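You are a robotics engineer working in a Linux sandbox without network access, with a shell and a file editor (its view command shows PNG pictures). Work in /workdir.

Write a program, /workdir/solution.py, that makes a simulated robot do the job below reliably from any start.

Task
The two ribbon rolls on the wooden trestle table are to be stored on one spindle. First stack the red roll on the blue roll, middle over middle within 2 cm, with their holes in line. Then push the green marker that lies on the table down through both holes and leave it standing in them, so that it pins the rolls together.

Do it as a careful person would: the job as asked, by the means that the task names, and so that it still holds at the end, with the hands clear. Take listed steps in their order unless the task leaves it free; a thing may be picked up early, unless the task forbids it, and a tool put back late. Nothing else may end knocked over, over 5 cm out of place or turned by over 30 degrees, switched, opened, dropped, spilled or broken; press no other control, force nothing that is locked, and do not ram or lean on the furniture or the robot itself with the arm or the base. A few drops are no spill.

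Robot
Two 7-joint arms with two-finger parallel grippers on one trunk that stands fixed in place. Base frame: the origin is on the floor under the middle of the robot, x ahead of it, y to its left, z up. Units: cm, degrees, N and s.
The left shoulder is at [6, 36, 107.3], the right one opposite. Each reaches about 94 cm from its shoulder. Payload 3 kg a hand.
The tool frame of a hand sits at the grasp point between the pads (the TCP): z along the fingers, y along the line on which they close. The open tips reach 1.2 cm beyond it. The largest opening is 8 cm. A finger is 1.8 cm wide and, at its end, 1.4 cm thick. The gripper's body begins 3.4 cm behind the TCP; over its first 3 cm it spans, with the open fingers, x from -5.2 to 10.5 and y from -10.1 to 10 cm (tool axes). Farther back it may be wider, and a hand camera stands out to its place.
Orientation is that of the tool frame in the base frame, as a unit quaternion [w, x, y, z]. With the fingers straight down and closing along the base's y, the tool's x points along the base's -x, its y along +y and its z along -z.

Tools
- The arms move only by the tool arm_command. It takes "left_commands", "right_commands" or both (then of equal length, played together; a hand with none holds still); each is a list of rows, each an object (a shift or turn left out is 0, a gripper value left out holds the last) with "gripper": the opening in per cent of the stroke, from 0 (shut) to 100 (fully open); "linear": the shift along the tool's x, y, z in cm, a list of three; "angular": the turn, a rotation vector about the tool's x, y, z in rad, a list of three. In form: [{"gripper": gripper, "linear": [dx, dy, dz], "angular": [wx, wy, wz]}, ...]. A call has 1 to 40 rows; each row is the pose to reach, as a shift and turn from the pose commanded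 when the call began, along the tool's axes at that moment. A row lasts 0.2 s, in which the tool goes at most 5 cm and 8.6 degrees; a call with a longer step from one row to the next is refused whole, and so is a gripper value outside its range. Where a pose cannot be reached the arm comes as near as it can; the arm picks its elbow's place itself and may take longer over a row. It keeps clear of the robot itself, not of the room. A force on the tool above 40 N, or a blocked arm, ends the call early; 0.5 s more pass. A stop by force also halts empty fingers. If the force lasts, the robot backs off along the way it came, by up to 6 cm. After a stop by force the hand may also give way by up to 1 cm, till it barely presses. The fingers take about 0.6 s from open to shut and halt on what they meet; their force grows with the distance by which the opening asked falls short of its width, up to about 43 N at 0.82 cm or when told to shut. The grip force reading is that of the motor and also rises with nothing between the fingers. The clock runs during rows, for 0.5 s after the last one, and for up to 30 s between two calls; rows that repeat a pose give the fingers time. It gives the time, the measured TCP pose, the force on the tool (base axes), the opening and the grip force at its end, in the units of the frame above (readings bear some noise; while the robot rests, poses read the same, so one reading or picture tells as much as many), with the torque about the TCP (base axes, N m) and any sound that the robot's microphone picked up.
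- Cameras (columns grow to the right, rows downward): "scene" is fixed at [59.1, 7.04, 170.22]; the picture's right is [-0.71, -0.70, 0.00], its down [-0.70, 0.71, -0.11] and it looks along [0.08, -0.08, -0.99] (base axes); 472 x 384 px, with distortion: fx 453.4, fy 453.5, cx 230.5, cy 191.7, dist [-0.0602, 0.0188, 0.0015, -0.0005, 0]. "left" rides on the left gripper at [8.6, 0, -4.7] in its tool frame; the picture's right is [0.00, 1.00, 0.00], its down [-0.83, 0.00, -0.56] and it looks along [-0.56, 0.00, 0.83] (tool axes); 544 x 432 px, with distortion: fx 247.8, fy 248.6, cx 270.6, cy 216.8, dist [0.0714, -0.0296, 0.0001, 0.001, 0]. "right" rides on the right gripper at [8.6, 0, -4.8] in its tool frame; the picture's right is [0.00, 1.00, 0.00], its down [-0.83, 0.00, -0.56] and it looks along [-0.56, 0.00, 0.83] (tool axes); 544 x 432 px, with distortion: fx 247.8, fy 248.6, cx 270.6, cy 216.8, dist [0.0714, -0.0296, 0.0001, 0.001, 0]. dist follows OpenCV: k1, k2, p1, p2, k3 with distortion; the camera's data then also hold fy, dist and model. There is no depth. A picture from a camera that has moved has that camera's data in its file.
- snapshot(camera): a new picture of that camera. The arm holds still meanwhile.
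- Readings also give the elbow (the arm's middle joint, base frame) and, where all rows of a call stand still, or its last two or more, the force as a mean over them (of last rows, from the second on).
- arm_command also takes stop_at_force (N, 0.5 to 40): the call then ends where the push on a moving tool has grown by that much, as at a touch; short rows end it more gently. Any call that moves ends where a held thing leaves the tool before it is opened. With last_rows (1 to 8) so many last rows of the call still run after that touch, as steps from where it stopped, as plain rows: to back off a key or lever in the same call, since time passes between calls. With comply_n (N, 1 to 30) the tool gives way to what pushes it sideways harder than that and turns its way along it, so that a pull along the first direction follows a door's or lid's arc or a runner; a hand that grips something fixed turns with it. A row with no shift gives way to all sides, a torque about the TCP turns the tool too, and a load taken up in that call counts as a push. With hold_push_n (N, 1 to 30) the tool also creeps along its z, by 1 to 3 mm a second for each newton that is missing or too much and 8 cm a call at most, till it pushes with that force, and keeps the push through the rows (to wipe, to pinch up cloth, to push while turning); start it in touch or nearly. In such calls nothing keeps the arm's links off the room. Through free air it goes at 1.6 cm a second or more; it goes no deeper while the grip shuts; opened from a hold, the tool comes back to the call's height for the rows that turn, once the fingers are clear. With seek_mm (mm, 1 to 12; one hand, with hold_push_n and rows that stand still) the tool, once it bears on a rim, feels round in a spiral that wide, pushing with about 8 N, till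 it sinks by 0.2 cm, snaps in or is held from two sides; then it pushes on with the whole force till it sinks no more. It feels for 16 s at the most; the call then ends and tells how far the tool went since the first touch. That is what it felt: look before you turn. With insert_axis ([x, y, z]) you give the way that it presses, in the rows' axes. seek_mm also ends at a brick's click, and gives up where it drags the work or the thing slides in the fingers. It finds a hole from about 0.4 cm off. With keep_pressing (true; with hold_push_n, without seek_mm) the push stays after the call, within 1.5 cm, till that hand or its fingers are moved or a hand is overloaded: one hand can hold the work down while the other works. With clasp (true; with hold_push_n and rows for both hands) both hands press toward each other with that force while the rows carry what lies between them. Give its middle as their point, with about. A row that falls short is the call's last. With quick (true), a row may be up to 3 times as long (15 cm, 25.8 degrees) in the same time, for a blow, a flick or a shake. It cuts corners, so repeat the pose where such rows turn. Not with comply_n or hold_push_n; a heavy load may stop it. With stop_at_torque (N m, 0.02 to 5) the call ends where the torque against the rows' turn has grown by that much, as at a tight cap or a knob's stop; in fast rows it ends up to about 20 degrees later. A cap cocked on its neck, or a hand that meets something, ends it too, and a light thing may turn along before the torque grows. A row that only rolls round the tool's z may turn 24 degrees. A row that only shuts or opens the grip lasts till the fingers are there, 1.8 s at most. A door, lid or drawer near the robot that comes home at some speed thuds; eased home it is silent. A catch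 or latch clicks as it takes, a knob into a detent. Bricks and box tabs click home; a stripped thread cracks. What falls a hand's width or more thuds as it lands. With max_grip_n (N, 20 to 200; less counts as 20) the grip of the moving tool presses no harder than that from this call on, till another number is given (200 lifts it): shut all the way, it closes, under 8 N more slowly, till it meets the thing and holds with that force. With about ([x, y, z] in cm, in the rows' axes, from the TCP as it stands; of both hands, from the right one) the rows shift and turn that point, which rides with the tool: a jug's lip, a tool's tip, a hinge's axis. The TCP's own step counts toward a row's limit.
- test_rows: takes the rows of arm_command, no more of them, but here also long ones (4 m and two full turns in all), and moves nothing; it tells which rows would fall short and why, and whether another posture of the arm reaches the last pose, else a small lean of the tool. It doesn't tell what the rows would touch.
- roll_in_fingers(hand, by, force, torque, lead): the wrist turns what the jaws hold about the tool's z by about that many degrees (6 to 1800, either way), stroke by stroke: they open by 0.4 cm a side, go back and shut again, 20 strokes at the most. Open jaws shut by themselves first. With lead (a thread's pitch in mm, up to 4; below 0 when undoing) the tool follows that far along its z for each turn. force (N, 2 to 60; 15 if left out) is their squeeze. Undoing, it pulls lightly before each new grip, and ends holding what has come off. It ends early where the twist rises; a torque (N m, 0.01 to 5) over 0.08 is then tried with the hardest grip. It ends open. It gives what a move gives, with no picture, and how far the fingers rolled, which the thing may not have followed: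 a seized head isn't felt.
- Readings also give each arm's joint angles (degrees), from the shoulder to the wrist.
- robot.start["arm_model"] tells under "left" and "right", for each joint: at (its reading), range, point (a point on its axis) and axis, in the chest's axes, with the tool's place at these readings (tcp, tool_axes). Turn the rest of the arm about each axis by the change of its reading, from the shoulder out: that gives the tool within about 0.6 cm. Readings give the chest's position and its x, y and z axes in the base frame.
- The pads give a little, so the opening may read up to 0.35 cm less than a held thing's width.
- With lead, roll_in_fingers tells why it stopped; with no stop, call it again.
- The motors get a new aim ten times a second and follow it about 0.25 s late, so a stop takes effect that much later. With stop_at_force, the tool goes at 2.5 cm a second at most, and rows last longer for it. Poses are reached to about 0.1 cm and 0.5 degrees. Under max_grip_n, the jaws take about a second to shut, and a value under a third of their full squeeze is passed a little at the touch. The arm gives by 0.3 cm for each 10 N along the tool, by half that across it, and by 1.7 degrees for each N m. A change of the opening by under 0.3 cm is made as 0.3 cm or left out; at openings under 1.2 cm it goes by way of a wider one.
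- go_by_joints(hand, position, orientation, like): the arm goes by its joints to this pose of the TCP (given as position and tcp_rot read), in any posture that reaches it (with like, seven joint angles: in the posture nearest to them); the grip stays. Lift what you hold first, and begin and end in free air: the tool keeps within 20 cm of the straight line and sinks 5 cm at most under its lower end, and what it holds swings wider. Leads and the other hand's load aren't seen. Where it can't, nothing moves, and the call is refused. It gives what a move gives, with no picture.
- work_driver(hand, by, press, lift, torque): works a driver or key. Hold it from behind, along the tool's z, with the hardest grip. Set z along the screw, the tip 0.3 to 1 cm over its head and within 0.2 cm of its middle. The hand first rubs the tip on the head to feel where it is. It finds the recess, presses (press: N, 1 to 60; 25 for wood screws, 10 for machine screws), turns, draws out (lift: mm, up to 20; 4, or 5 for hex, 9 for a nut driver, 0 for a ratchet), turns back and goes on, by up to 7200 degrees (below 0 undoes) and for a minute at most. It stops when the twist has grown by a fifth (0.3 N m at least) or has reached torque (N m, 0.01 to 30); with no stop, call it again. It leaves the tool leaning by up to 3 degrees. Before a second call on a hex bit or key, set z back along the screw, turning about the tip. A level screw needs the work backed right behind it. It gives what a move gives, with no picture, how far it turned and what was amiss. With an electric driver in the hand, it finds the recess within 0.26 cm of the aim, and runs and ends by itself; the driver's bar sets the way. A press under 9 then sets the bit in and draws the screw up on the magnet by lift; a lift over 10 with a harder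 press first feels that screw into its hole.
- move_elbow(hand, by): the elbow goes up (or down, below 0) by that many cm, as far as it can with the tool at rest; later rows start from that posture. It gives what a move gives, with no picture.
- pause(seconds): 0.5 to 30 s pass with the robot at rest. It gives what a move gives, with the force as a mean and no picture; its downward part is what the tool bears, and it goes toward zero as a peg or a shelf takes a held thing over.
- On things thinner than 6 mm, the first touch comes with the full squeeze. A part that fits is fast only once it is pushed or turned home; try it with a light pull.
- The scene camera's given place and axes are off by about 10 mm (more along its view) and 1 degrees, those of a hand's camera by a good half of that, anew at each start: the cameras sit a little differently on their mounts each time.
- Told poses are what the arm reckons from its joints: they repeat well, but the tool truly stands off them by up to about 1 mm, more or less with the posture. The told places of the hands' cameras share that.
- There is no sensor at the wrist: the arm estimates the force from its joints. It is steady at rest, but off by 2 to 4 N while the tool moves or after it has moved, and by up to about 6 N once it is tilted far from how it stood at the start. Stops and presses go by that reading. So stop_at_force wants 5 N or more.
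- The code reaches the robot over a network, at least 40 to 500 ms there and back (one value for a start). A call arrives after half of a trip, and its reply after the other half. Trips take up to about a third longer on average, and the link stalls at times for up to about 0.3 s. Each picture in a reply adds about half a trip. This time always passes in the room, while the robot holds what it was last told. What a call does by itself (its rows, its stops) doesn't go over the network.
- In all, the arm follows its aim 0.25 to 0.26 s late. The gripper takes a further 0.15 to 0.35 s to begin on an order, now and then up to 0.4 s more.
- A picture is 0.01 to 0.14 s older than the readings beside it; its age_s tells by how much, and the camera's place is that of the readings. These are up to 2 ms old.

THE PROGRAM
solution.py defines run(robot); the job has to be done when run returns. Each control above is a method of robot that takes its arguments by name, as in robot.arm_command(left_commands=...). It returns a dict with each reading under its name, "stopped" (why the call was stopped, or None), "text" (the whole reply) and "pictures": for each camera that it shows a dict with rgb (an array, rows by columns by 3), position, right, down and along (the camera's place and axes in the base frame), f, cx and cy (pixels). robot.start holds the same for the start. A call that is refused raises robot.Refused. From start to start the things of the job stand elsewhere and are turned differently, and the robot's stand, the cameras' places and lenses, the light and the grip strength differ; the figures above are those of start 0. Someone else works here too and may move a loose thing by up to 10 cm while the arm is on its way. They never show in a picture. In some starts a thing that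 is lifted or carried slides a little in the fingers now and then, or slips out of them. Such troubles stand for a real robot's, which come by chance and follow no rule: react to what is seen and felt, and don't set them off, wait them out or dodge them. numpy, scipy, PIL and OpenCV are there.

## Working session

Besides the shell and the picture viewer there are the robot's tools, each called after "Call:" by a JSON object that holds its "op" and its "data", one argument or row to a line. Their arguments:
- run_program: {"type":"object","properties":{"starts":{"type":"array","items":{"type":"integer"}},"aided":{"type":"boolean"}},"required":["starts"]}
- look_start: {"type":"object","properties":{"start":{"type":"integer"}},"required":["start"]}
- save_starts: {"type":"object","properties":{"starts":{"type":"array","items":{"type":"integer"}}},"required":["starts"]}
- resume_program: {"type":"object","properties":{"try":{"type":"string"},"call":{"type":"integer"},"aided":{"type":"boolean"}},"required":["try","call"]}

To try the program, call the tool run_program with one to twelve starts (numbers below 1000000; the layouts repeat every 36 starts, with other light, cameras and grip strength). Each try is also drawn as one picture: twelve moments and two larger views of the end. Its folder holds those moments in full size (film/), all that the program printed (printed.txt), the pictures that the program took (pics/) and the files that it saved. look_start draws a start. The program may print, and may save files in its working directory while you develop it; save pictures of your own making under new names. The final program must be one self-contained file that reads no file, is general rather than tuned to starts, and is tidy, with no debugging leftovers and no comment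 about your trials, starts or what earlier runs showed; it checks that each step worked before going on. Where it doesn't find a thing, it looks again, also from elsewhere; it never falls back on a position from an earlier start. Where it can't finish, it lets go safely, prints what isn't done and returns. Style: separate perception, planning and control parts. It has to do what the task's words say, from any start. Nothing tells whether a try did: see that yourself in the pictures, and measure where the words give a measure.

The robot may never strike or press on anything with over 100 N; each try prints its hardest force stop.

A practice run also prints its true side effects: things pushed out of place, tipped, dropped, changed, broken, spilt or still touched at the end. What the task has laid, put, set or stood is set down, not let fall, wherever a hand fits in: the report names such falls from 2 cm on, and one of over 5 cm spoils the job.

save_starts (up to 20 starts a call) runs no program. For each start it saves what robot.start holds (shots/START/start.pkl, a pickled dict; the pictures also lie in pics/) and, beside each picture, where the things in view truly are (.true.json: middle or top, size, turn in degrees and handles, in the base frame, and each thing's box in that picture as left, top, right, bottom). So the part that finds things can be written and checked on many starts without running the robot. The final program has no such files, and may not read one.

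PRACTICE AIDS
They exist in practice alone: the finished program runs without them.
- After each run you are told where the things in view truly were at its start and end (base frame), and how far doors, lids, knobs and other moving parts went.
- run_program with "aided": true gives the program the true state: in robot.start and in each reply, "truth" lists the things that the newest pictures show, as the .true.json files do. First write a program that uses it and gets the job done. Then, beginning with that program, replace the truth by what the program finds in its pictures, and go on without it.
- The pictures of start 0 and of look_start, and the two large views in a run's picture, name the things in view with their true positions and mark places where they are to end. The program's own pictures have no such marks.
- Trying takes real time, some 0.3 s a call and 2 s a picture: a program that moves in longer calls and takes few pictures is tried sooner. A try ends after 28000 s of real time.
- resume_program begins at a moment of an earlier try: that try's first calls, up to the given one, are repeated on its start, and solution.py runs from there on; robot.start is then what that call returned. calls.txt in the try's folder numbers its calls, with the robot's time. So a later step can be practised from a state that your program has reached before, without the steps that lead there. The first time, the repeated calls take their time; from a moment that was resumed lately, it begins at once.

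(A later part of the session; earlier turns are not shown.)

```bash
cd /workdir; cat src/h_plan.py
```

```text
AZIMUTHS = np.radians(np.arange(0, 360, 15))
OPENING = {"red": FULL_OPENING, "marker": 4.6}
MARKER_TILT = np.radians(33)
CARRY_HEIGHT = 4.2


@dataclass
class Option:
    """A pose to work at, the posture from which to go there in a straight line, and their cost."""
    hand: str
    pose: Pose
    approach: np.ndarray
    cost: float


@dataclass
class Load:
    """A thing in the hand: its name, its pose in the tool frame, the direction of that frame that
    pointed up when it was taken, and whether that pose has been measured in full."""
    name: str
    thing: Thing
    up: np.ndarray
    sure: bool = True

    @property
    def sense(self):
        """Which end of the marker sticks out on the camera's side."""
        return 1 if self.thing.axis[0] > 0 else -1

    def balls(self):
        """The balls of the thing and of the fingers that hold it and then let go of it."""
        return np.vstack([finger_balls(OPENING[self.name]), self.thing.balls()])


def other_hand(hand):
    return HANDS[1 - HANDS.index(hand)]


def stack_poses(poses):
    return np.array([pose.origin for pose in poses]), np.array([pose.axes for pose in poses])


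def roll_grasps(roll):
    """Ways to take a roll across its outside, as (cost, poses). Tilted fingers reach farther,
    and farther still if they take the roll high and short of its middle."""
    lying = swing(UP, roll.axis)
    for cost, degrees, depth, short in ((0.0, 30, 0.4, 0.15), (0.3, 18, 0.55, 0.1), (0.8, 0, 0.7, 0.0),
                                        (0.6, 40, 0.4, 0.2), (2.0, 42, 0.2, 0.65)):
        poses = [Pose(roll.point - lying @ (depth * UP + short * heading(azimuth)),
                      lying @ tool_axes(azimuth, np.radians(degrees))) for azimuth in AZIMUTHS]
        yield cost, [pose for pose in poses if abs(pose.axes[2, 1]) < 0.14]


def marker_grasps(marker, table, for_pinning):
    """Ways to take the lying marker, as (cost, poses). For pinning, the fingers slant toward the end that
    goes into the holes: the hand then slants as well when the marker is upright, and its camera sees
    that end. Jaws that come down askew reach farther, and turn the marker into line as they shut."""
    if for_pinning:
        ways = [(0.0, 1, 1.6, MARKER_TILT), (1.5, 1, 3.8, MARKER_TILT),
                (1.5, -1, 1.6, MARKER_TILT), (2.2, -1, 3.6, MARKER_TILT)]
    else:
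        ways = [(0.3 * abs(back) + 0.5 * (tilt != MARKER_TILT), sense, back, tilt) for sense in (1, -1)
                for back in (0.0, 3.8, -3.8) for tilt in (MARKER_TILT, 0.0)]
    for cost, sense, back, tilt in ways:
        place = marker.point - sense * back * marker.axis
        place[2] = table + tip_depth(tool_axes(0, tilt), 0) + 0.1
        for extra, skews in ((0.0, [0]), (3.0, [-20, 20]), (6.0, [-38, 38])):
            yield cost + extra, [Pose(place, tool_axes(azimuth_of(sense * marker.axis) + skew, tilt))
                                 for skew in np.radians(skews)]


def poses_that_put(point, up, goal):
    """Tool poses, all round the vertical, that bring a point of the tool frame to the goal with a
    direction of that frame pointing up."""
    level = swing(tool_axes(0, 0) @ up, UP) @ tool_axes(0, 0)
    return [Pose(goal - axes @ point, axes) for axes in (turn(azimuth * UP) @ level for azimuth in AZIMUTHS)]


def poses_that_look(point, distance, tilt, slant):
    """Tool poses, all round the vertical and with that tilt, whose camera is at a distance from the
    point and sees it at that slant from straight down."""
    poses = []
    for azimuth in AZIMUTHS:
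        axes = tool_axes(azimuth, tilt)
        eye = point - distance * (np.sin(slant) * heading(azimuth) - np.cos(slant) * UP)
        poses.append(Pose(eye - axes @ CAMERA_PLACE, axes))
    return poses


def level_heading(pose):
    """The level direction in which the fingers slant or, if they don't, that of the hand's camera."""
    ahead = unit(np.cross(UP, pose.axes[:, 1]))
    return -ahead if ahead @ pose.axes[:, 2] < -0.6 else ahead


def no_path(pose):
    return [pose]


def path_to_grasp(pose):
    return [pose.shifted(10 * UP)]


def path_to_lay(pose):
    return [pose.shifted(CARRY_HEIGHT * UP)]


def path_to_stack(pose):
    """First to where the camera sees the blue roll beside the held one, then over it; last the way out."""
    above = pose.shifted((CARRY_HEIGHT - ROLL_HEIGHT) * UP)
    return [above.shifted(-7 * level_heading(pose)), above, pose.shifted(7 * UP)]


def path_to_pin(pose):
    """First to where the camera sees the whole hole, then over it; last the way out."""
    above = pose.shifted((2 * ROLL_HEIGHT + 1.5) * UP)
    return [above.shifted(2 * UP - 5 * level_heading(pose)), above, pose.shifted(-9 * pose.axes[:, 2])]


class Planner:
    """Chooses hands, poses, postures and routes that are in reach and keep clear of everything."""

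    def __init__(self, start, world):
        self.arms = {hand: Arm(start, hand) for hand in HANDS}
        self.world = world
        self.postures = {}
        self.blocked = []
        self.parking = {hand: self.parking_posture(hand) for hand in HANDS}

    def parking_posture(self, hand):
        arm = self.arms[hand]
        origin = arm.shoulder + [39, 0, 5]
        return arm.inverse(origin[None], tool_axes(np.pi, 0)[None], arm.seeds(origin[None])[2])[0][0]

    def range_to(self, hand, points):
        return np.linalg.norm((points - self.arms[hand].shoulder)[..., :2], axis=-1)

    def nearest_hand(self, point):
        return min(HANDS, key=lambda hand: self.range_to(hand, point))

    # ---- Judging poses

    def gaps(self, hand, postures, extra, skip, other_posture):
        """For each posture, the distance of each ball to the table, and the least distances to the things
        of the job that are not in `skip` and to all else. `extra` are the balls of fingers and load."""
        middles, radii = self.arms[hand].balls(postures, np.vstack([extra, HAND_BALLS]))
        to_table = middles[..., 2] - self.world.table - radii
        to_things = self.world.distance_to_things(middles, skip) - radii
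        theirs, their_radii = self.arms[other_hand(hand)].balls(other_posture[None], WHOLE_HAND)
        to_rest = (np.linalg.norm(middles[:, :, None] - theirs[0], axis=-1) - their_radii).min(axis=2)
        to_rest = np.minimum(to_rest, self.world.surroundings.distance(middles))
        return to_table, to_things.min(axis=1), (to_rest - radii).min(axis=1)

    def strain(self, hand, postures, extra, skip, other_posture):
        """The cost of standing in these postures; infinite if something is too close."""
        to_table, to_things, to_rest = self.gaps(hand, postures, extra, skip, other_posture)
        margin = np.degrees(self.arms[hand].margin(postures))
        degrees = np.degrees(postures)
        cost = (0.5 * np.maximum(4.0 - to_rest, 0) ** 2 + 1.5 * np.maximum(1.8 - to_things, 0) ** 2
                + (np.maximum(22 - margin, 0) / 10) ** 2 + (np.maximum(48 - degrees[:, 3], 0) / 9) ** 2
                + (degrees[:, 2] / 50) ** 2 + (degrees[:, 4] / 100) ** 2)
        allowed = (to_table[:, len(extra):].min(axis=1) > 0.25) & (to_things > 0.3) & (to_rest > 0.3) & (margin > 4)
        return np.where(allowed, cost, np.inf)

    def misgiving(self, hand, pose):
        """An added cost for reaching over a thing from behind, and for poses like those at which
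        the hand was stopped."""
        inward = -pose.axes[:, 2] @ heading(azimuth_of(pose.origin - self.arms[hand].shoulder))
        alike = [other for other in self.blocked if np.linalg.norm(pose.origin - other.origin) < 2.5
                 and np.trace(pose.axes.T @ other.axes) > 1 + 2 * np.cos(0.45)]
        return 2.0 * max(inward, 0) + 12.0 * len(alike)

    def options(self, hand, poses, path, extra, skip=(), other_stays=False):
        """The poses that this hand can work at, the cheapest first. `path(pose)` gives the further poses
        of that work, which must be reached from the same posture; the approach is the first of them.
        The other hand is taken to be parked, unless it stays where it is."""
        arm = self.arms[hand]
        scene = extra, skip, (self.postures if other_stays else self.parking)[other_hand(hand)]
        poses = [pose for pose in poses if arm.may_reach(pose)]
        if not poses:
            return []
        seeds = arm.seeds(np.array([pose.origin for pose in poses]))
        poses = poses * len(seeds)
        postures, reached = arm.inverse(*stack_poses(poses), seeds.reshape(-1, 7))
        costs = np.where(reached, self.strain(hand, postures, *scene), np.inf)
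        kept = np.flatnonzero(np.isfinite(costs))
        if not len(kept):
            return []
        poses, postures, costs = [poses[k] for k in kept], postures[kept], costs[kept]
        approaches = []
        for stage in zip(*map(path, poses)):
            further, reached = arm.inverse(*stack_poses(stage), postures, stay=True)
            reached &= np.abs(further - postures).max(axis=1) < 0.9
            costs = np.where(reached, np.maximum(costs, self.strain(hand, further, *scene)), np.inf)
            approaches.append(further)
        found = [Option(hand, pose, approach, cost + max(self.misgiving(hand, one) for one in [pose, path(pose)[0]]))
                 for pose, approach, cost in zip(poses, approaches[0], costs) if np.isfinite(cost)]
        return sorted(found, key=lambda option: option.cost)

    @staticmethod
    def effort(first, second):
        return 0.5 * float(np.linalg.norm(first - second))

    def cheapest(self, options):
        return min(options, key=lambda one: one.cost + self.effort(self.postures[one.hand], one.approach), default=None)

    # ---- Poses to look from

    def plan_overview(self, hands, favourite, middle):
        """A zigzag of poses high over a place, from which a hand's camera looks down on the table.
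        Gives the way to its first pose and the poses, or None."""
        found = []
        for hand, shift in product(hands, (0, 1, 2, 4, 6)):
            distance = np.clip(self.range_to(hand, middle) - 6, 62, 80)
            pivot = np.append(self.arms[hand].shoulder[:2], self.world.table + 36)
            azimuths = azimuth_of(middle - pivot) + np.sign(pivot[1]) * 5.5 * (shift - np.arange(-4, 5)) / distance
            poses = [Pose(pivot + (distance + 2.75 * (-1) ** k) * heading(azimuth), tool_axes(azimuth, np.radians(42)))
                     for k, azimuth in enumerate(azimuths)]
            ends = [poses[0], poses[-1]]
            for option in self.options(hand, poses[4:5], lambda pose: ends, finger_balls(FULL_OPENING))[:1]:
                found.append((option.cost + shift + 2.5 * (hand != favourite), option, poses))
        return min(found, key=lambda entry: entry[0])[1:] if found else None

    def plan_look(self, hands, point, extra, unlike=None):
        """A pose whose camera looks at the point from the side and above; with `unlike`, one whose
        axes are turned far from those."""
        poses = [pose for angles in np.radians([(0, -38), (48, 36)]) for pose in poses_that_look(point, 23, *angles)]
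        options = [option for hand in hands for option in self.options(hand, poses, no_path, extra)]
        if unlike is not None:
            for option in options:
                option.cost += 4 * (1 + option.pose.axes[:, 1] @ unlike[:, 1])
        return self.cheapest(options)

    def plan_side_look(self, holder, tool):
        """A pose of the free hand whose camera sees from the side what the other hand holds."""
        def frontal(pose):
            return float(level_heading(pose) @ level_heading(tool))

        poses = [pose for distance in (32, 42, 54) for pose in poses_that_look(tool.origin, distance, *np.radians([-12, -52]))
                 if -0.05 < frontal(pose) < 0.8]
        options = self.options(other_hand(holder), poses, no_path, finger_balls(FULL_OPENING), other_stays=True)
        for option in options:
            option.cost += 3 * frontal(option.pose) + 0.08 * np.linalg.norm(option.pose.origin - tool.origin)
        return self.cheapest(options)

    # ---- Poses to work at

    def plan_grasp(self, name, active):
        """The best grasp from which the thing gets to its goal or, failing that, to a handier place."""
        thing = self.world.things[name]
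        for direct in (True, False):
            ways = marker_grasps(thing, self.world.table, direct) if name == "marker" else roll_grasps(thing)
            best, least = None, np.inf
            for cost, poses in sorted(ways, key=lambda way: way[0]):
                poses = [pose for pose in poses if self.has_room_to_turn(name, pose)]
                for hand in HANDS if cost < least else ():
                    grasps = self.options(hand, poses, path_to_grasp, finger_balls(OPENING[name]), (name,))[:24]
                    if not grasps:
                        continue
                    load = Load(name, thing.gripped_by(poses[0]), poses[0].axes[2])
                    for put in (self.goal_options if direct else self.stopover_options)(hand, load)[:24]:
                        for grasp in grasps:
                            total = (cost + grasp.cost + put.cost + self.effort(grasp.approach, put.approach)
                                     + 0.5 * self.effort(self.postures[hand], grasp.approach) + (hand != active))
                            if total < least:
                                best, least = grasp, total
            if best is not None:
                return best
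        return None

    def has_room_to_turn(self, name, grasp):
        """Whether a thing stays off the others while the shutting jaws turn it into line."""
        before = self.world.things[name]
        after = before.gripped_by(grasp).carried_by(grasp)
        swept = np.linspace(before.balls(), after.balls(), 6)
        gaps = (self.world.distance_to_things(swept[..., :3], (name,)) - swept[..., 3]).min(axis=1)
        return before.near(after, 1.0, 3) or gaps.min() >= min(gaps[0], 1.0)

    def goal_options(self, hand, load):
        """Poses that set the held roll on the blue one, or the held marker into the holes. It costs
        more to come from over the table's edge."""
        world = self.world
        if load.name == "red":
            poses = poses_that_put(load.thing.point, load.thing.axis, world.things["blue"].point + ROLL_HEIGHT * UP)
            path, skip = path_to_stack, ("red", "blue")
        else:
            poses = poses_that_put(load.thing.end(load.sense), -load.sense * load.thing.axis, world.hole())
            path, skip = path_to_pin, World.NAMES
        options = self.options(hand, poses, path, load.balls(), skip)
        for option in options:
            option.cost += 0.1 * max(7 - world.surroundings.distance_to_edge(path(option.pose)[0].origin), 0) ** 2
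        return sorted(options, key=lambda option: option.cost)

    def stopover_options(self, hand, load):
        """Poses that lay the load on a free place in easy reach of the hand that is nearest its goal."""
        world = self.world
        taker = self.nearest_hand(world.things["blue"].point) if "blue" in world.things else hand
        if load.name == "red":
            up, height = load.thing.axis, ROLL_HEIGHT
        else:
            up, height = unit(load.up - (load.up @ load.thing.axis) * load.thing.axis), MARKER_RADIUS
        for place in self.free_places(hand, taker, load.name):
            poses = poses_that_put(load.thing.point, up, place + height * UP)
            options = self.options(hand, poses, path_to_lay, load.balls(), (load.name,))
            if load.name == "marker":
                outward = heading(azimuth_of(place - self.arms[taker].shoulder))
                for option in options:
                    option.cost += 1.5 * (1 - outward @ option.pose.axes @ load.thing.axis)
            if options:
                return sorted(options, key=lambda option: option.cost)
        return []

    def free_places(self, giver, taker, name):
        """Up to three places for a thing, well inside the table's edge and handy for both hands."""
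        world = self.world
        places = world.surroundings.places(6.0 if name == "red" else 9.0)
        room = np.minimum(world.surroundings.distance(places + 2 * UP), world.distance_to_things(places + UP, (name,)))
        lying = name in world.things
        here = world.things[name].point if lying else self.arms[giver].pose(self.postures[giver]).origin
        ways = np.linalg.norm((places - here)[:, :2], axis=1)
        costs = 0.03 * ways + 0.1 * np.maximum(13 - room, 0) ** 2 + np.where(lying & (ways < 6), np.inf, 0)
        for hand in (giver, taker):
            costs += 0.03 * np.maximum(np.abs(self.range_to(hand, places) - 68) - 7, 0) ** 2
        for _ in range(3):
            if np.isfinite(costs).any():
                place = places[np.argmin(costs)]
                costs[np.linalg.norm(places - place, axis=1) < 6] = np.inf
                yield place

    # ---- Ways through free air

    def route(self, hand, goal, extra):
        """Postures that lead to the goal with the tool on a straight line, raised as far as is needed."""
        arm, start = self.arms[hand], self.postures[hand]
        ends = np.array([start, goal])
        origins, axes = arm.forward(ends)[:2]
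        for lift in (0, 2, 5, 10, 16, 24):
            raised, reached = arm.inverse(origins + lift * UP, axes, ends, stay=True) if lift else (ends, [True])
            legs = 1 + int(max(np.abs(raised[1] - raised[0]).max(), np.linalg.norm(origins[1] - origins[0]) / 16))
            shares = np.linspace(0, 1, legs + 1)[:, None]
            way = raised[0] + shares * (raised[1] - raised[0])
            if legs > 1:
                line = origins[0] + shares * (origins[1] - origins[0]) + lift * UP
                way[1:-1] = arm.inverse(line[1:-1], axes[:1], way[1:-1], stay=True, lever=0.0)[0]
            way = np.vstack([start, way, goal]) if lift else way
            dense = np.vstack([np.linspace(a, b, 16) for a, b in zip(way, way[1:])])
            to_table, to_things, to_rest = self.gaps(hand, dense, extra, (), self.postures[other_hand(hand)])
            if all(reached) and all(gap.min() > min(wanted, gap[0] - 0.3, gap[-1] - 0.3) for gap, wanted in
                                    ((to_table.min(axis=1), 2.5), (to_things, 1.3), (to_rest, 3.0))):
                return way[1:]
        return None
```

```bash
cd /workdir; cat src/i_control.py
```

```text
# ======================================================================================
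# Control
# ======================================================================================

class Setback(Exception):
    """A step didn't work; the job goes on from what is known by then."""


class Mover:
    """Moves the hands, and keeps track of their readings and of what they hold."""
    GRIP_FORCE = 35
    TOUCH_FORCE = 6

    def __init__(self, robot, planner):
        self.robot, self.planner = robot, planner
        self.hand = None
        self.load = None
        self.note(robot.start)

    @property
    def pose(self):
        return tool_pose(self.reading, self.hand)

    @property
    def opening(self):
        return self.reading[self.hand + "_grip_width"]

    def note(self, reading):
        self.reading = reading
        for hand in HANDS:
            self.planner.postures[hand] = np.radians(reading[hand + "_joint angles"])

    def call(self, control, may_touch=False, **arguments):
        """Run one control of the robot. Gives whether a touch ended it; any other stop is a setback."""
        try:
            self.note(control(**arguments))
        except self.robot.Refused as refusal:
            raise Setback(f"a move was refused: {refusal}") from refusal
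        stopped = self.reading["stopped"]
        if self.load and ("held thing" in (stopped or "") or self.opening < LEAST_WIDTH[self.load.name]):
            name, self.load = self.load.name, None
            raise Setback(f"the {TITLES[name]} slipped out of the fingers")
        if stopped and not (may_touch and "as much as was asked" in stopped):
            raise Setback(f"a move {stopped}")
        return bool(stopped)

    def command(self, rows, **arguments):
        return self.call(self.robot.arm_command, **{self.hand + "_commands": rows}, **arguments)

    def rows_to(self, goal, shares):
        shift = self.pose.to_local(goal.origin)
        twist = Rotation.from_matrix(self.pose.axes.T @ goal.axes).as_rotvec()
        return [{"linear": (share * shift).tolist(), "angular": (share * twist).tolist()} for share in shares]

    def glide(self, goal, tolerance=0.15):
        """Go to the goal in a straight line, easing in and out."""
        for _ in range(2):
            distance = np.linalg.norm(goal.origin - self.pose.origin)
            angle = Rotation.from_matrix(self.pose.axes.T @ goal.axes).magnitude()
            count = min(int(max(distance / 1.8, angle / 0.07)) + 2, 40)
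            self.command(self.rows_to(goal, (1 - np.cos(np.linspace(0, np.pi, count + 1)[1:])) / 2))
            if np.linalg.norm(goal.origin - self.pose.origin) < tolerance:
                return
        if np.linalg.norm(goal.origin - self.pose.origin) > tolerance + 0.4:
            self.planner.blocked.append(goal)
            raise Setback("the hand fell short of a pose")

    def rise(self, by):
        self.glide(self.pose.shifted(by * UP), tolerance=1.5)

    def lower(self, goal, beyond=0.0, early=0.5):
        """Go down to the goal and `beyond` it, slowly at the end, until something is touched. Gives the
        height of the touch over the goal, or None. A touch more than `early` too high is tried twice."""
        end = goal.shifted(-beyond * UP)
        for force in (self.TOUCH_FORCE, self.TOUCH_FORCE + 3):
            way = max(self.pose.origin[2] - end.origin[2], 0.1)
            slow = min(beyond + 0.6, way)
            marks = np.concatenate([np.linspace(0, way - slow, min(int((way - slow) / 0.35) + 2, 26))[1:],
                                    np.linspace(way - slow, way, min(int(slow / 0.12) + 2, 16))[1:]])
            if not self.command(self.rows_to(end, marks / way), may_touch=True, stop_at_force=force):
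                return None
            height = self.pose.origin[2] - goal.origin[2]
            if height < early:
                break
        return height

    def set_opening(self, width):
        for _ in range(3):
            if abs(self.opening - width) > 0.4:
                self.command([{"gripper": 100 * width / FULL_OPENING}] * 3)

    def shut(self):
        self.command([{"gripper": 0}], max_grip_n=self.GRIP_FORCE)
        for _ in range(4):
            before = self.opening
            self.command([{"gripper": 0}])
            if abs(self.opening - before) < 0.05:
                return

    def let_go(self):
        name, self.load = self.load.name, None
        self.set_opening(OPENING[name])

    def extra_balls(self, hand):
        """The balls of a hand's fingers and of what they hold."""
        if self.load and hand == self.hand:
            return self.load.balls()
        return finger_balls(self.reading[hand + "_grip_width"])

    def travel(self, option):
        """Bring a hand through free air to where its work begins, with the other hand parked."""
        self.park(other_hand(option.hand))
        self.hand = option.hand
        self.follow_route(option.hand, option.approach)

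    def park(self, hand):
        if np.abs(self.planner.postures[hand] - self.planner.parking[hand]).max() > 0.1:
            self.follow_route(hand, self.planner.parking[hand])

    def follow_route(self, hand, posture):
        route = self.planner.route(hand, posture, self.extra_balls(hand))
        if route is None:
            self.planner.blocked.append(self.planner.arms[hand].pose(posture))
            raise Setback("there is no clear way to the next pose")
        for waypoint in route:
            pose = self.planner.arms[hand].pose(waypoint)
            x, y, z, w = Rotation.from_matrix(pose.axes).as_quat()
            self.call(self.robot.go_by_joints, hand=hand, position=pose.origin.tolist(),
                      orientation=[w, x, y, z], like=np.degrees(waypoint).tolist())


TITLES = {"red": "red roll", "blue": "blue roll", "marker": "marker"}
LEAST_WIDTH = {"red": 5.0, "marker": 0.7}
MOST_WIDTH = {"red": 7.1, "marker": 2.0}


class Job:
    """Works toward the goal step by step, and after any setback from what it then finds."""
    MOST_STEPS = 24
    WELL_STACKED = 0.6

    def __init__(self, robot):
        self.robot = robot
        self.world = World()
        self.planner = Planner(robot.start, self.world)
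        self.mover = Mover(robot, self.planner)
        self.surveyors = set()

    @property
    def stacked(self):
        return self.world.stack_offset() < self.WELL_STACKED

    def run(self):
        self.search_start_pictures()
        for _ in range(self.MOST_STEPS):
            try:
                self.step()
            except Setback as setback:
                print(f"Setback: {setback}.")
                self.get_clear()
            if self.world.is_pinned():
                break
        self.finish()

    def step(self):
        load = self.mover.load
        missing = [name for name in World.NAMES if name not in self.world.things and not (load and load.name == name)]
        if not self.surveyors:
            self.survey()
        elif missing and (missing[0] != "marker" or self.stacked):
            self.search(missing[0])
        elif load is None:
            self.fetch("marker" if self.stacked else "red")
        else:
            wanted = load.name == "red" or self.stacked
            option = self.planner.cheapest(self.planner.goal_options(self.mover.hand, load)) if wanted else None
            if option is None:
                self.lay_down()
            elif load.name == "red":
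                self.stack(option)
            else:
                self.pin(option)

    def get_clear(self):
        """After a setback, lift the hand off the table and open it if it holds nothing."""
        mover = self.mover
        if mover.hand is None:
            return
        try:
            height = mover.pose.origin[2] - self.world.table
            clear = 15.0 if mover.load and mover.load.name == "marker" else 9.0
            if height < clear:
                mover.rise(clear - height)
            if mover.load is None:
                mover.set_opening(FULL_OPENING)
        except Setback as setback:
            print(f"Setback: {setback}.")

    def finish(self):
        try:
            if self.mover.load:
                self.lay_down()
            for hand in HANDS:
                self.mover.park(hand)
        except Setback as setback:
            print(f"Setback: {setback}.")
        if self.world.is_pinned():
            print("Done: the red roll lies on the blue one, and the marker stands in both holes.")
        elif self.stacked:
            print("Not done: the rolls are stacked, but the marker doesn't stand in them.")
        else:
            print("Not done: the rolls are not stacked, and the marker doesn't pin them.")

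    # ---- Looking

    def picture(self, camera=None):
        camera = camera or self.mover.hand
        return self.world.view(self.robot.snapshot(camera=camera), camera)

    def table_middle(self, scene):
        """Where the scene camera's line of sight meets the table."""
        along = scene.pose.axes[:, 2]
        return scene.pose.origin + along * (self.world.table - scene.pose.origin[2]) / along[2]

    def search_start_pictures(self):
        scene = self.world.view(self.robot.start, "scene")
        for name in World.NAMES:
            self.world.sight(scene, name, self.table_middle(scene), 50)
        for hand in HANDS:
            self.world.sight_known(self.world.view(self.robot.start, hand))

    def survey(self, hands=HANDS):
        """Take pictures from high above the things: they give the surroundings and what was hidden."""
        world, mover = self.world, self.mover
        middle = self.table_middle(world.view(self.robot.start, "scene"))
        points = np.array([thing.point for thing in world.things.values()] or [middle])
        favourite = self.planner.nearest_hand(world.things["red"].point if "red" in world.things else middle)
        plan = self.planner.plan_overview(hands, favourite, (points.min(axis=0) + points.max(axis=0)) / 2)
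        if plan is None:
            self.surveyors.update(hands)
            raise Setback("the hand doesn't get above the table")
        first, poses = plan
        mover.travel(first)
        mover.set_opening(1.5)
        views = []
        for pose in poses:
            if views:
                mover.glide(pose, tolerance=4.0)
            views.append(self.picture())
            world.sight_known(views[-1])
            for name in set(World.NAMES) - set(world.things):
                world.sight(views[-1], name, middle, 45)
        world.add_survey(views)
        self.surveyors.add(first.hand)
        mover.set_opening(FULL_OPENING)

    def look_at(self, point, hands=HANDS, unlike=None):
        """Bring a hand's camera near a point and take a picture."""
        hands = (self.mover.hand,) if self.mover.load else hands
        option = self.planner.plan_look(hands, point, self.mover.extra_balls(hands[0]), unlike)
        if option is None:
            raise Setback("no hand gets a view of a place")
        self.mover.travel(option)
        return self.picture()

    def search(self, name):
        """Look for a thing whose place isn't known: from here, from above with the arms out of the
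        way, and then from close by."""
        world, mover = self.world, self.mover
        here = mover.pose.origin
        if world.sight(self.picture(), name, here, 30):
            return
        scene = self.picture("scene")
        if world.sight(scene, name, self.table_middle(scene), 50):
            return
        if mover.load:
            self.lay_down()
        for hand in HANDS:
            mover.park(hand)
        for camera in ("scene", *HANDS):
            if world.sight(self.picture(camera), name, self.table_middle(scene), 50):
                return
        self.survey()
        if name not in world.things:
            raise Setback(f"the {TITLES[name]} is nowhere to be seen")

    def confirm(self, view, name, planned):
        """Where a thing is now, provided that this is close to where the plan has it."""
        thing = self.world.sight(view, name) or self.world.sight(view, name, reach=14)
        if thing is None:
            self.world.place(name, None)
        if thing is None or not thing.near(planned, 1.6, 12):
            raise Setback(f"the {TITLES[name]} is not where it was")
        return thing

    def calibrate(self, grasp):
        """Look at a roll with the hand turned away from how it will grasp, if its camera needs that."""
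        rolls = [self.world.things[colour].point for colour in ("red", "blue")]
        nearest = rolls[0] if self.stacked else min(rolls, key=lambda point: self.planner.range_to(grasp.hand, point))
        option = self.planner.plan_look((grasp.hand,), nearest, finger_balls(FULL_OPENING), grasp.pose.axes)
        if option is not None:
            self.mover.travel(option)
            self.world.sight_known(self.picture())

    def see_load(self, view):
        """Measure with the hand's own camera how the load lies in the fingers. Gives whether it was seen.
        That camera tells that the marker has moved, but not whether it slid or swung."""
        load, tool = self.mover.load, self.mover.pose
        last = load.thing.carried_by(tool)
        if load.name == "red":
            thing = find_held_roll(view, tool, last)
        else:
            end, farther = find_marker_end(view, tool, last, load.sense)
            thing = None if end is None else marker_through(end, last.nearest_to(tool.origin), load.sense)
            if end is None or np.linalg.norm(end - last.end(load.sense)) > 0.2 or abs(farther) > 1.2:
                load.sure = False
        if thing is not None:
            load.thing = thing.seen_from(tool)
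        return thing is not None

    def see_marker_from_side(self, own_view):
        """Measure with the free hand's camera how the marker lies in the fingers."""
        mover, load = self.mover, self.mover.load
        option = self.planner.plan_side_look(mover.hand, mover.pose)
        if option is None:
            return
        mover.follow_route(option.hand, option.approach)
        marker = find_held_marker(self.picture(option.hand), mover.pose, load.thing.carried_by(mover.pose),
                                  load.sense, own_view.pose.origin)
        if marker is not None:
            load.thing, load.sure = marker.seen_from(mover.pose), True

    def aim(self, view, goal, planned):
        """The tool pose that brings the load, as it now lies in the fingers, to the goal."""
        mover, load = self.mover, self.mover.load
        self.see_load(view)
        if not load.sure:
            self.see_marker_from_side(view)
        pose = load.thing.carried_by(mover.pose).bring_along(mover.pose, goal)
        if abs(pose.origin[2] - planned.origin[2]) > 0.8 or angle_between(pose.axes[2], planned.axes[2]) > 0.07:
            raise Setback(f"the {TITLES[load.name]} has shifted in the fingers")
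        return pose

    # ---- Handling

    def fetch(self, name):
        """Go to a thing, look at it twice on the way down, take it and lift it."""
        world, mover = self.world, self.mover
        planned = world.things[name]
        grasp = self.planner.plan_grasp(name, mover.hand)
        if grasp is None:
            view = self.look_at(planned.point)
            self.confirm(view, name, planned)
            raise Setback(f"no grasp of the {TITLES[name]} is in reach and clear")
        if grasp.hand not in self.surveyors:
            self.survey((grasp.hand,))
            return
        if not world.calibration.is_sure_of(grasp.hand):
            self.calibrate(grasp)
        mover.travel(grasp)
        mover.set_opening(OPENING[name])
        thing = self.confirm(self.picture(), name, planned)
        mover.glide(planned.bring_along(grasp.pose, thing).shifted(3.2 * UP))
        thing = self.confirm(self.picture(), name, planned)
        pose = planned.bring_along(grasp.pose, thing)
        touch = mover.lower(pose, beyond=0.6 if name == "marker" else 0.0, early=0.6)
        if touch is not None and touch > 0.6:
            self.planner.blocked.append(pose)
            raise Setback(f"the hand met something on its way down to the {TITLES[name]}")
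        if touch is not None:
            if name == "marker":
                world.calibration.add_touch(mover.pose.origin[2] - tip_depth(mover.pose.axes, OPENING[name]))
            mover.glide(mover.pose.shifted(0.1 * UP))
        mover.shut()
        if not LEAST_WIDTH[name] < mover.opening < MOST_WIDTH[name]:
            mover.set_opening(OPENING[name])
            raise Setback(f"the fingers didn't close on the {TITLES[name]}")
        mover.load = Load(name, thing.gripped_by(mover.pose), mover.pose.axes[2])
        if not self.see_load(self.picture()):
            mover.let_go()
            raise Setback(f"the {TITLES[name]} doesn't lie well in the fingers")
        mover.load.sure = True
        world.place(name, None)
        mover.rise(CARRY_HEIGHT)

    def stack(self, option):
        """Set the held red roll on the blue one, and look whether they lie in line."""
        world, mover = self.world, self.mover
        planned = world.things["blue"]
        mover.travel(option)
        view = self.picture()
        blue = self.confirm(view, "blue", planned)
        goal = Roll(blue.point + ROLL_HEIGHT * UP, UP)
        mover.glide(self.aim(view, goal, option.pose).shifted(1.2 * UP))
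        pose = self.aim(self.picture(), goal, option.pose)
        if np.linalg.norm((pose.origin - mover.pose.origin)[:2]) > 0.15:
            mover.glide(pose.shifted(1.0 * UP))
        touch = mover.lower(pose, beyond=0.7)
        if touch is None or touch > 0.7:
            if touch is not None:
                self.planner.blocked.append(pose)
            raise Setback("the red roll didn't come to rest on the blue one")
        mover.let_go()
        world.place("red", goal)
        mover.rise(7.0)
        if world.sight_stack(self.look_at(goal.point, (mover.hand,)), reach=12) is None:
            world.place("red", None)
        if not self.stacked:
            raise Setback("the red roll doesn't lie in line on the blue one")

    def pin(self, option):
        """Push the held marker down through both holes to the table, leave it and look whether it stands."""
        world, mover = self.world, self.mover
        planned, sense = world.things["red"], mover.load.sense
        mover.travel(option)
        view = self.picture()
        if world.sight_stack(view) is None:
            world.place("red", None)
        if not self.stacked or not world.things["red"].near(planned, 1.6, 12):
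            raise Setback("the stack is not where it was")
        goal = Marker(world.hole() + MARKER_LENGTH / 2 * UP, -sense * UP)
        above = (2 * ROLL_HEIGHT + 1.2) * UP
        mover.glide(self.aim(view, goal, option.pose).shifted(above))
        pose = self.aim(self.picture(), goal, option.pose)
        if np.linalg.norm((pose.origin - mover.pose.origin)[:2]) > 0.15:
            mover.glide(pose.shifted(above))
        touch = mover.lower(pose, beyond=1.0, early=1.0)
        if touch is not None and touch > 1.4:
            raise Setback("the marker didn't go down through both holes")
        mover.let_go()
        mover.glide(path_to_pin(mover.pose)[-1], tolerance=1.5)
        view = self.picture()
        world.sight_stack(view)
        world.sight(view, "marker", goal.point, 14)
        if not world.is_pinned():
            raise Setback("the marker isn't seen standing in the holes")

    def lay_down(self):
        """Lay the load on a free place of the table, from where it can be taken anew."""
        mover = self.mover
        load = mover.load
        option = self.planner.cheapest(self.planner.stopover_options(mover.hand, load))
        if option is None:
            raise Setback(f"there is no free place for the {TITLES[load.name]}")
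        mover.travel(option)
        touch = mover.lower(option.pose, beyond=1.0, early=1.0)
        if touch is not None and touch > 1.5:
            self.planner.blocked.append(option.pose)
            raise Setback(f"the {TITLES[load.name]} met something on its way down")
        laid = load.thing.carried_by(option.pose)
        mover.let_go()
        self.world.place(load.name, laid)
        mover.rise(10.0)
        self.confirm(self.picture(), load.name, laid)


def run(robot):
    Job(robot).run()
```

```bash
cd /workdir; cat dev/logger.py dev/lib.py dev/ed.py dev/lg.sh dev/rs.py dev/show.py dev/build.sh; ls; ls dev; nproc; free -g
```

```text
# ---- development logger (not part of the final program)
import functools, time as _time
np.set_printoptions(precision=2, suppress=True, linewidth=220)
_log = open('log.txt', 'w')
def _p(*a): print(*a, file=_log, flush=True)
_truth = {}
def _fmt(x):
    if isinstance(x, Thing): return f'{type(x).__name__}({x.point} {x.axis})'
    if isinstance(x, Option): return f'Option({x.hand} {x.pose.origin} z{x.pose.axes[:,2]} q{np.degrees(x.approach).round()} c{x.cost:.1f})'
    if isinstance(x, float): return f'{x:.2f}'
    if isinstance(x, (str, int, bool, type(None))): return str(x)
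    if isinstance(x, tuple) and len(x) <= 3 and isinstance(x[-1], float): return ' '.join(str(y) if isinstance(y, np.ndarray) else _fmt(y) for y in x)
    if isinstance(x, View): return x.name
    return '.'
def _wrap(owner, name):
    f = getattr(owner, name) if not isinstance(owner, dict) else owner[name]
    @functools.wraps(f)
    def g(*a, **k):
        t = _time.process_time()
        try: r = f(*a, **k)
        except Setback as e: _p('   !!', name, e); raise
        _p('   ', name, *[_fmt(x) for x in a[1:] if _fmt(x) != '.'], '->', _fmt(r), f'[{_time.process_time()-t:.1f}s]' if _time.process_time()-t > 1 else '')
        return r
    if isinstance(owner, dict): owner[name] = g
    else: setattr(owner, name, g)
for _n in ('find_marker_end', 'find_held_marker', 'find_held_roll', 'find_lower_roll', 'find_standing_marker'): _wrap(globals(), _n)
_wrap(MarkerMatch, 'search'); _wrap(Planner, 'plan_side_look'); _wrap(World, 'sight'); _wrap(Planner, 'plan_grasp'); _wrap(Mover, 'lower')
for _n in ('survey', 'search', 'fetch', 'stack', 'pin', 'lay_down', 'calibrate'): _wrap(Job, _n)
class _Robot:
    def __init__(self, r): self.r, self.start, self.Refused, self.n = r, r.start, r.Refused, 0; self.job = None
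    def __getattr__(self, name):
        def g(**k):
            self.n += 1
            try: r = getattr(self.r, name)(**k)
            except self.Refused as e: _p(self.n, name, 'REFUSED', e); raise
            if name == 'snapshot':
                tr = [(t['centre'], t['yaw'], t['tilt']) for t in r.get('truth', []) if t['name'] in ('ribbon roll', 'marker') and t['centre'][0] < 96]
                _p(self.n, 'snap', k['camera'], tr)
                j = self.job
                _snaps.append(dict(n=self.n, pic=r['pictures'][k['camera']], camera=k['camera'], truth=r.get('truth'), calib=j.world.calibration.state.copy(), tool=(j.mover.pose.origin, j.mover.pose.axes) if j.mover.hand else None,
                                   load=j.mover.load and (j.mover.load.name, j.mover.load.thing.point, j.mover.load.thing.axis), things={a: (b.point, b.axis) for a, b in j.world.things.items()}))
            elif 'clock' in r:
                h = k.get('hand') or ('left' if 'left_commands' in k else 'right')
                _p(self.n, name[:3], h[0], r['clock'], r[h+'_position'], np.round(r[h+'_joint angles']), 'F', r[h+'_ft_force'], 'w', r[h+'_grip_width'], (r['stopped'] or '')[:75])
            return r
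        return g
_snaps = []
def run(robot):
    import pickle
    rb = _Robot(robot); job = Job(rb); rb.job = job
    try: job.run()
    finally:
        _p('calib', job.world.calibration.state[0], job.world.calibration.state[5:])
        s = job.world.surroundings
        pickle.dump(dict(snaps=_snaps, room=s and (s.room < 0).sum(2).astype(np.uint8), inland=s and s.inland.astype(np.float32)), open('snaps.pkl', 'wb'))
import glob, pickle, json, numpy as np, cv2, os
src=''.join(open(f).read() for f in sorted(glob.glob('/workdir/src/*.py')))
open('/tmp/sol_dev.py','w').write(src)
exec(compile(src,'/tmp/sol_dev.py','exec'))
def load(i): return pickle.load(open(f'/workdir/shots/{i}/start.pkl','rb'))
def truth(i):
    t=json.load(open(f'/workdir/shots/{i}/pics/000_scene.true.json'))['things']
    r=[x for x in t if x['name']=='ribbon roll']; m=[x for x in t if x['name']=='marker'][0]
    return r[0],r[1],m
def picview(path):
    c=json.load(open(path[:-4]+'.json')); c['rgb']=cv2.imread(path)[:,:,::-1]
    return View(os.path.basename(path)[4:-4],c)
np.set_printoptions(precision=2,suppress=True,linewidth=170)
def snaps(run):
    out=[]
    for s in pickle.load(open(f'/workdir/runs/{run}/snaps.pkl','rb'))['snaps']:
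        c=Calibration(); c.state=s['calib']; s['view']=c.correct(View(s['camera'],s['pic']))
        s['pose']=s['tool'] and Pose(*s['tool']); out.append(s)
    return out
def sub(path, old, new):
    path='/workdir/src/'+path
    s=open(path).read(); assert s.count(old)==1,(path,old,s.count(old)); open(path,'w').write(s.replace(old,new))
def between(path, first, last, new):
    path='/workdir/src/'+path
    s=open(path).read(); assert s.count(first)==1,(path,first,s.count(first)); a=s.index(first); b=s.index(last,a+1) if last else len(s)
    open(path,'w').write(s[:a]+new+s[b:])
# short log: lg.sh RUN [first line] [last line]
grep -v " go_ " /workdir/runs/$1/log.txt | sed 's/\[ *-\?[0-9]*\. .*\] F/F/; s/stopped in row/stop/; s/(\(left\|right\) hand): the force on the tool changed.*/touch/; s/ \[0. 0. 1.\]//; s/  */ /g' | sed -n "${2:-1},${3:-999}p" | cut -c1-180
"""compact per-run summary: moves of things, drift in the fingers, final tilt"""
from lib import *
import sys
for d in sorted(sum([glob.glob(f'/workdir/runs/{a}*') for a in sys.argv[1:]],[]),key=lambda d:(d.split('_start')[0],int(d.split('start')[1]))):
    run=os.path.basename(d); S=snaps(run); out=[]; last=None; prev={}
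    for s in S:
        T=[t for t in s['truth'] or [] if t['name'] in ('ribbon roll','marker') and (t['centre'][0]<97 and t['centre'][1]<35 and abs(t['centre'][2]-83.1)>0.15 or t['name']!='marker')]
        if s['load']:
            nm='marker' if s['load'][0]=='marker' else 'ribbon roll'
            c=[t for t in T if t['name']==nm]
            if c:
                t=min(c,key=lambda t:np.linalg.norm(t['centre']-s['pose'].origin)); l=s['pose'].to_local(np.array(t['centre']))
                if last is not None and np.linalg.norm(l-last)>0.17: out.append(f"#{s['n']} {s['load'][0]} drift {l-last} tilt {t['tilt']}")
                last=l
        else: last=None
    m=[t for t in S[-1]['truth'] or [] if t['name']=='marker']
    log=open(d+'/log.txt').read()
    print(run,'tilt',[t['tilt'] for t in m],'side looks',log.count('plan_side_look'),'surveys',log.count('survey ->'),'lays',log.count('lay_down ->'),'lowerNone',sum('find_lower' in l and 'None' in l for l in log.split('\n')),*out)
"""show.py cols scale run:n run:n ... -> t.png"""
from lib import *
import sys
ims=[]; cache={}
for a in sys.argv[3:]:
    run,ns=a.split(':'); S=cache.setdefault(run,snaps(run))
    for n in ns.split(','):
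        s=[s for s in S if s['n']==int(n)][0]
        im=np.zeros((432,544,3),np.uint8); p=np.asarray(s['pic']['rgb'])[:432,:544,::-1]; im[:p.shape[0],:p.shape[1]]=p
        ims.append(cv2.putText(im,f'{run}:{n}',(4,16),0,0.55,(0,255,255),1))
cols=int(sys.argv[1]); sc=float(sys.argv[2])
while len(ims)%cols: ims.append(ims[0]*0)
cv2.imwrite('/workdir/dev/t.png',cv2.resize(np.vstack([np.hstack(ims[i:i+cols]) for i in range(0,len(ims),cols)]),None,fx=sc,fy=sc,interpolation=cv2.INTER_AREA))
cd /workdir; if [ "$1" = final ]; then cat src/*.py > solution.py; else cat src/*.py dev/logger.py > solution.py; fi; python3 -m pyflakes solution.py 2>/dev/null; python3 -c "import ast;ast.parse(open('solution.py').read())"
dev
pics
runs
shots
solution.py
src
start0
build.sh
c.png
crops.py
ed.py
exp1.py
grid.py
lg.sh
lib.py
logger.py
m.png
m0.png
m1.png
m2.png
mont.py
reach.py
rs.py
show.py
summ.py
t.png
t_batch.py
t_crop.py
t_dbg.py
t_ekf.py
t_end.py
t_fit.py
t_ik.py
t_map.py
t_plan.py
t_prof.py
t_start.py
t_stereo.py
tile.py
2
               total        used        free      shared  buff/cache   available
Mem:               3           0           3           0           0           3
Swap:              0           0           0
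```

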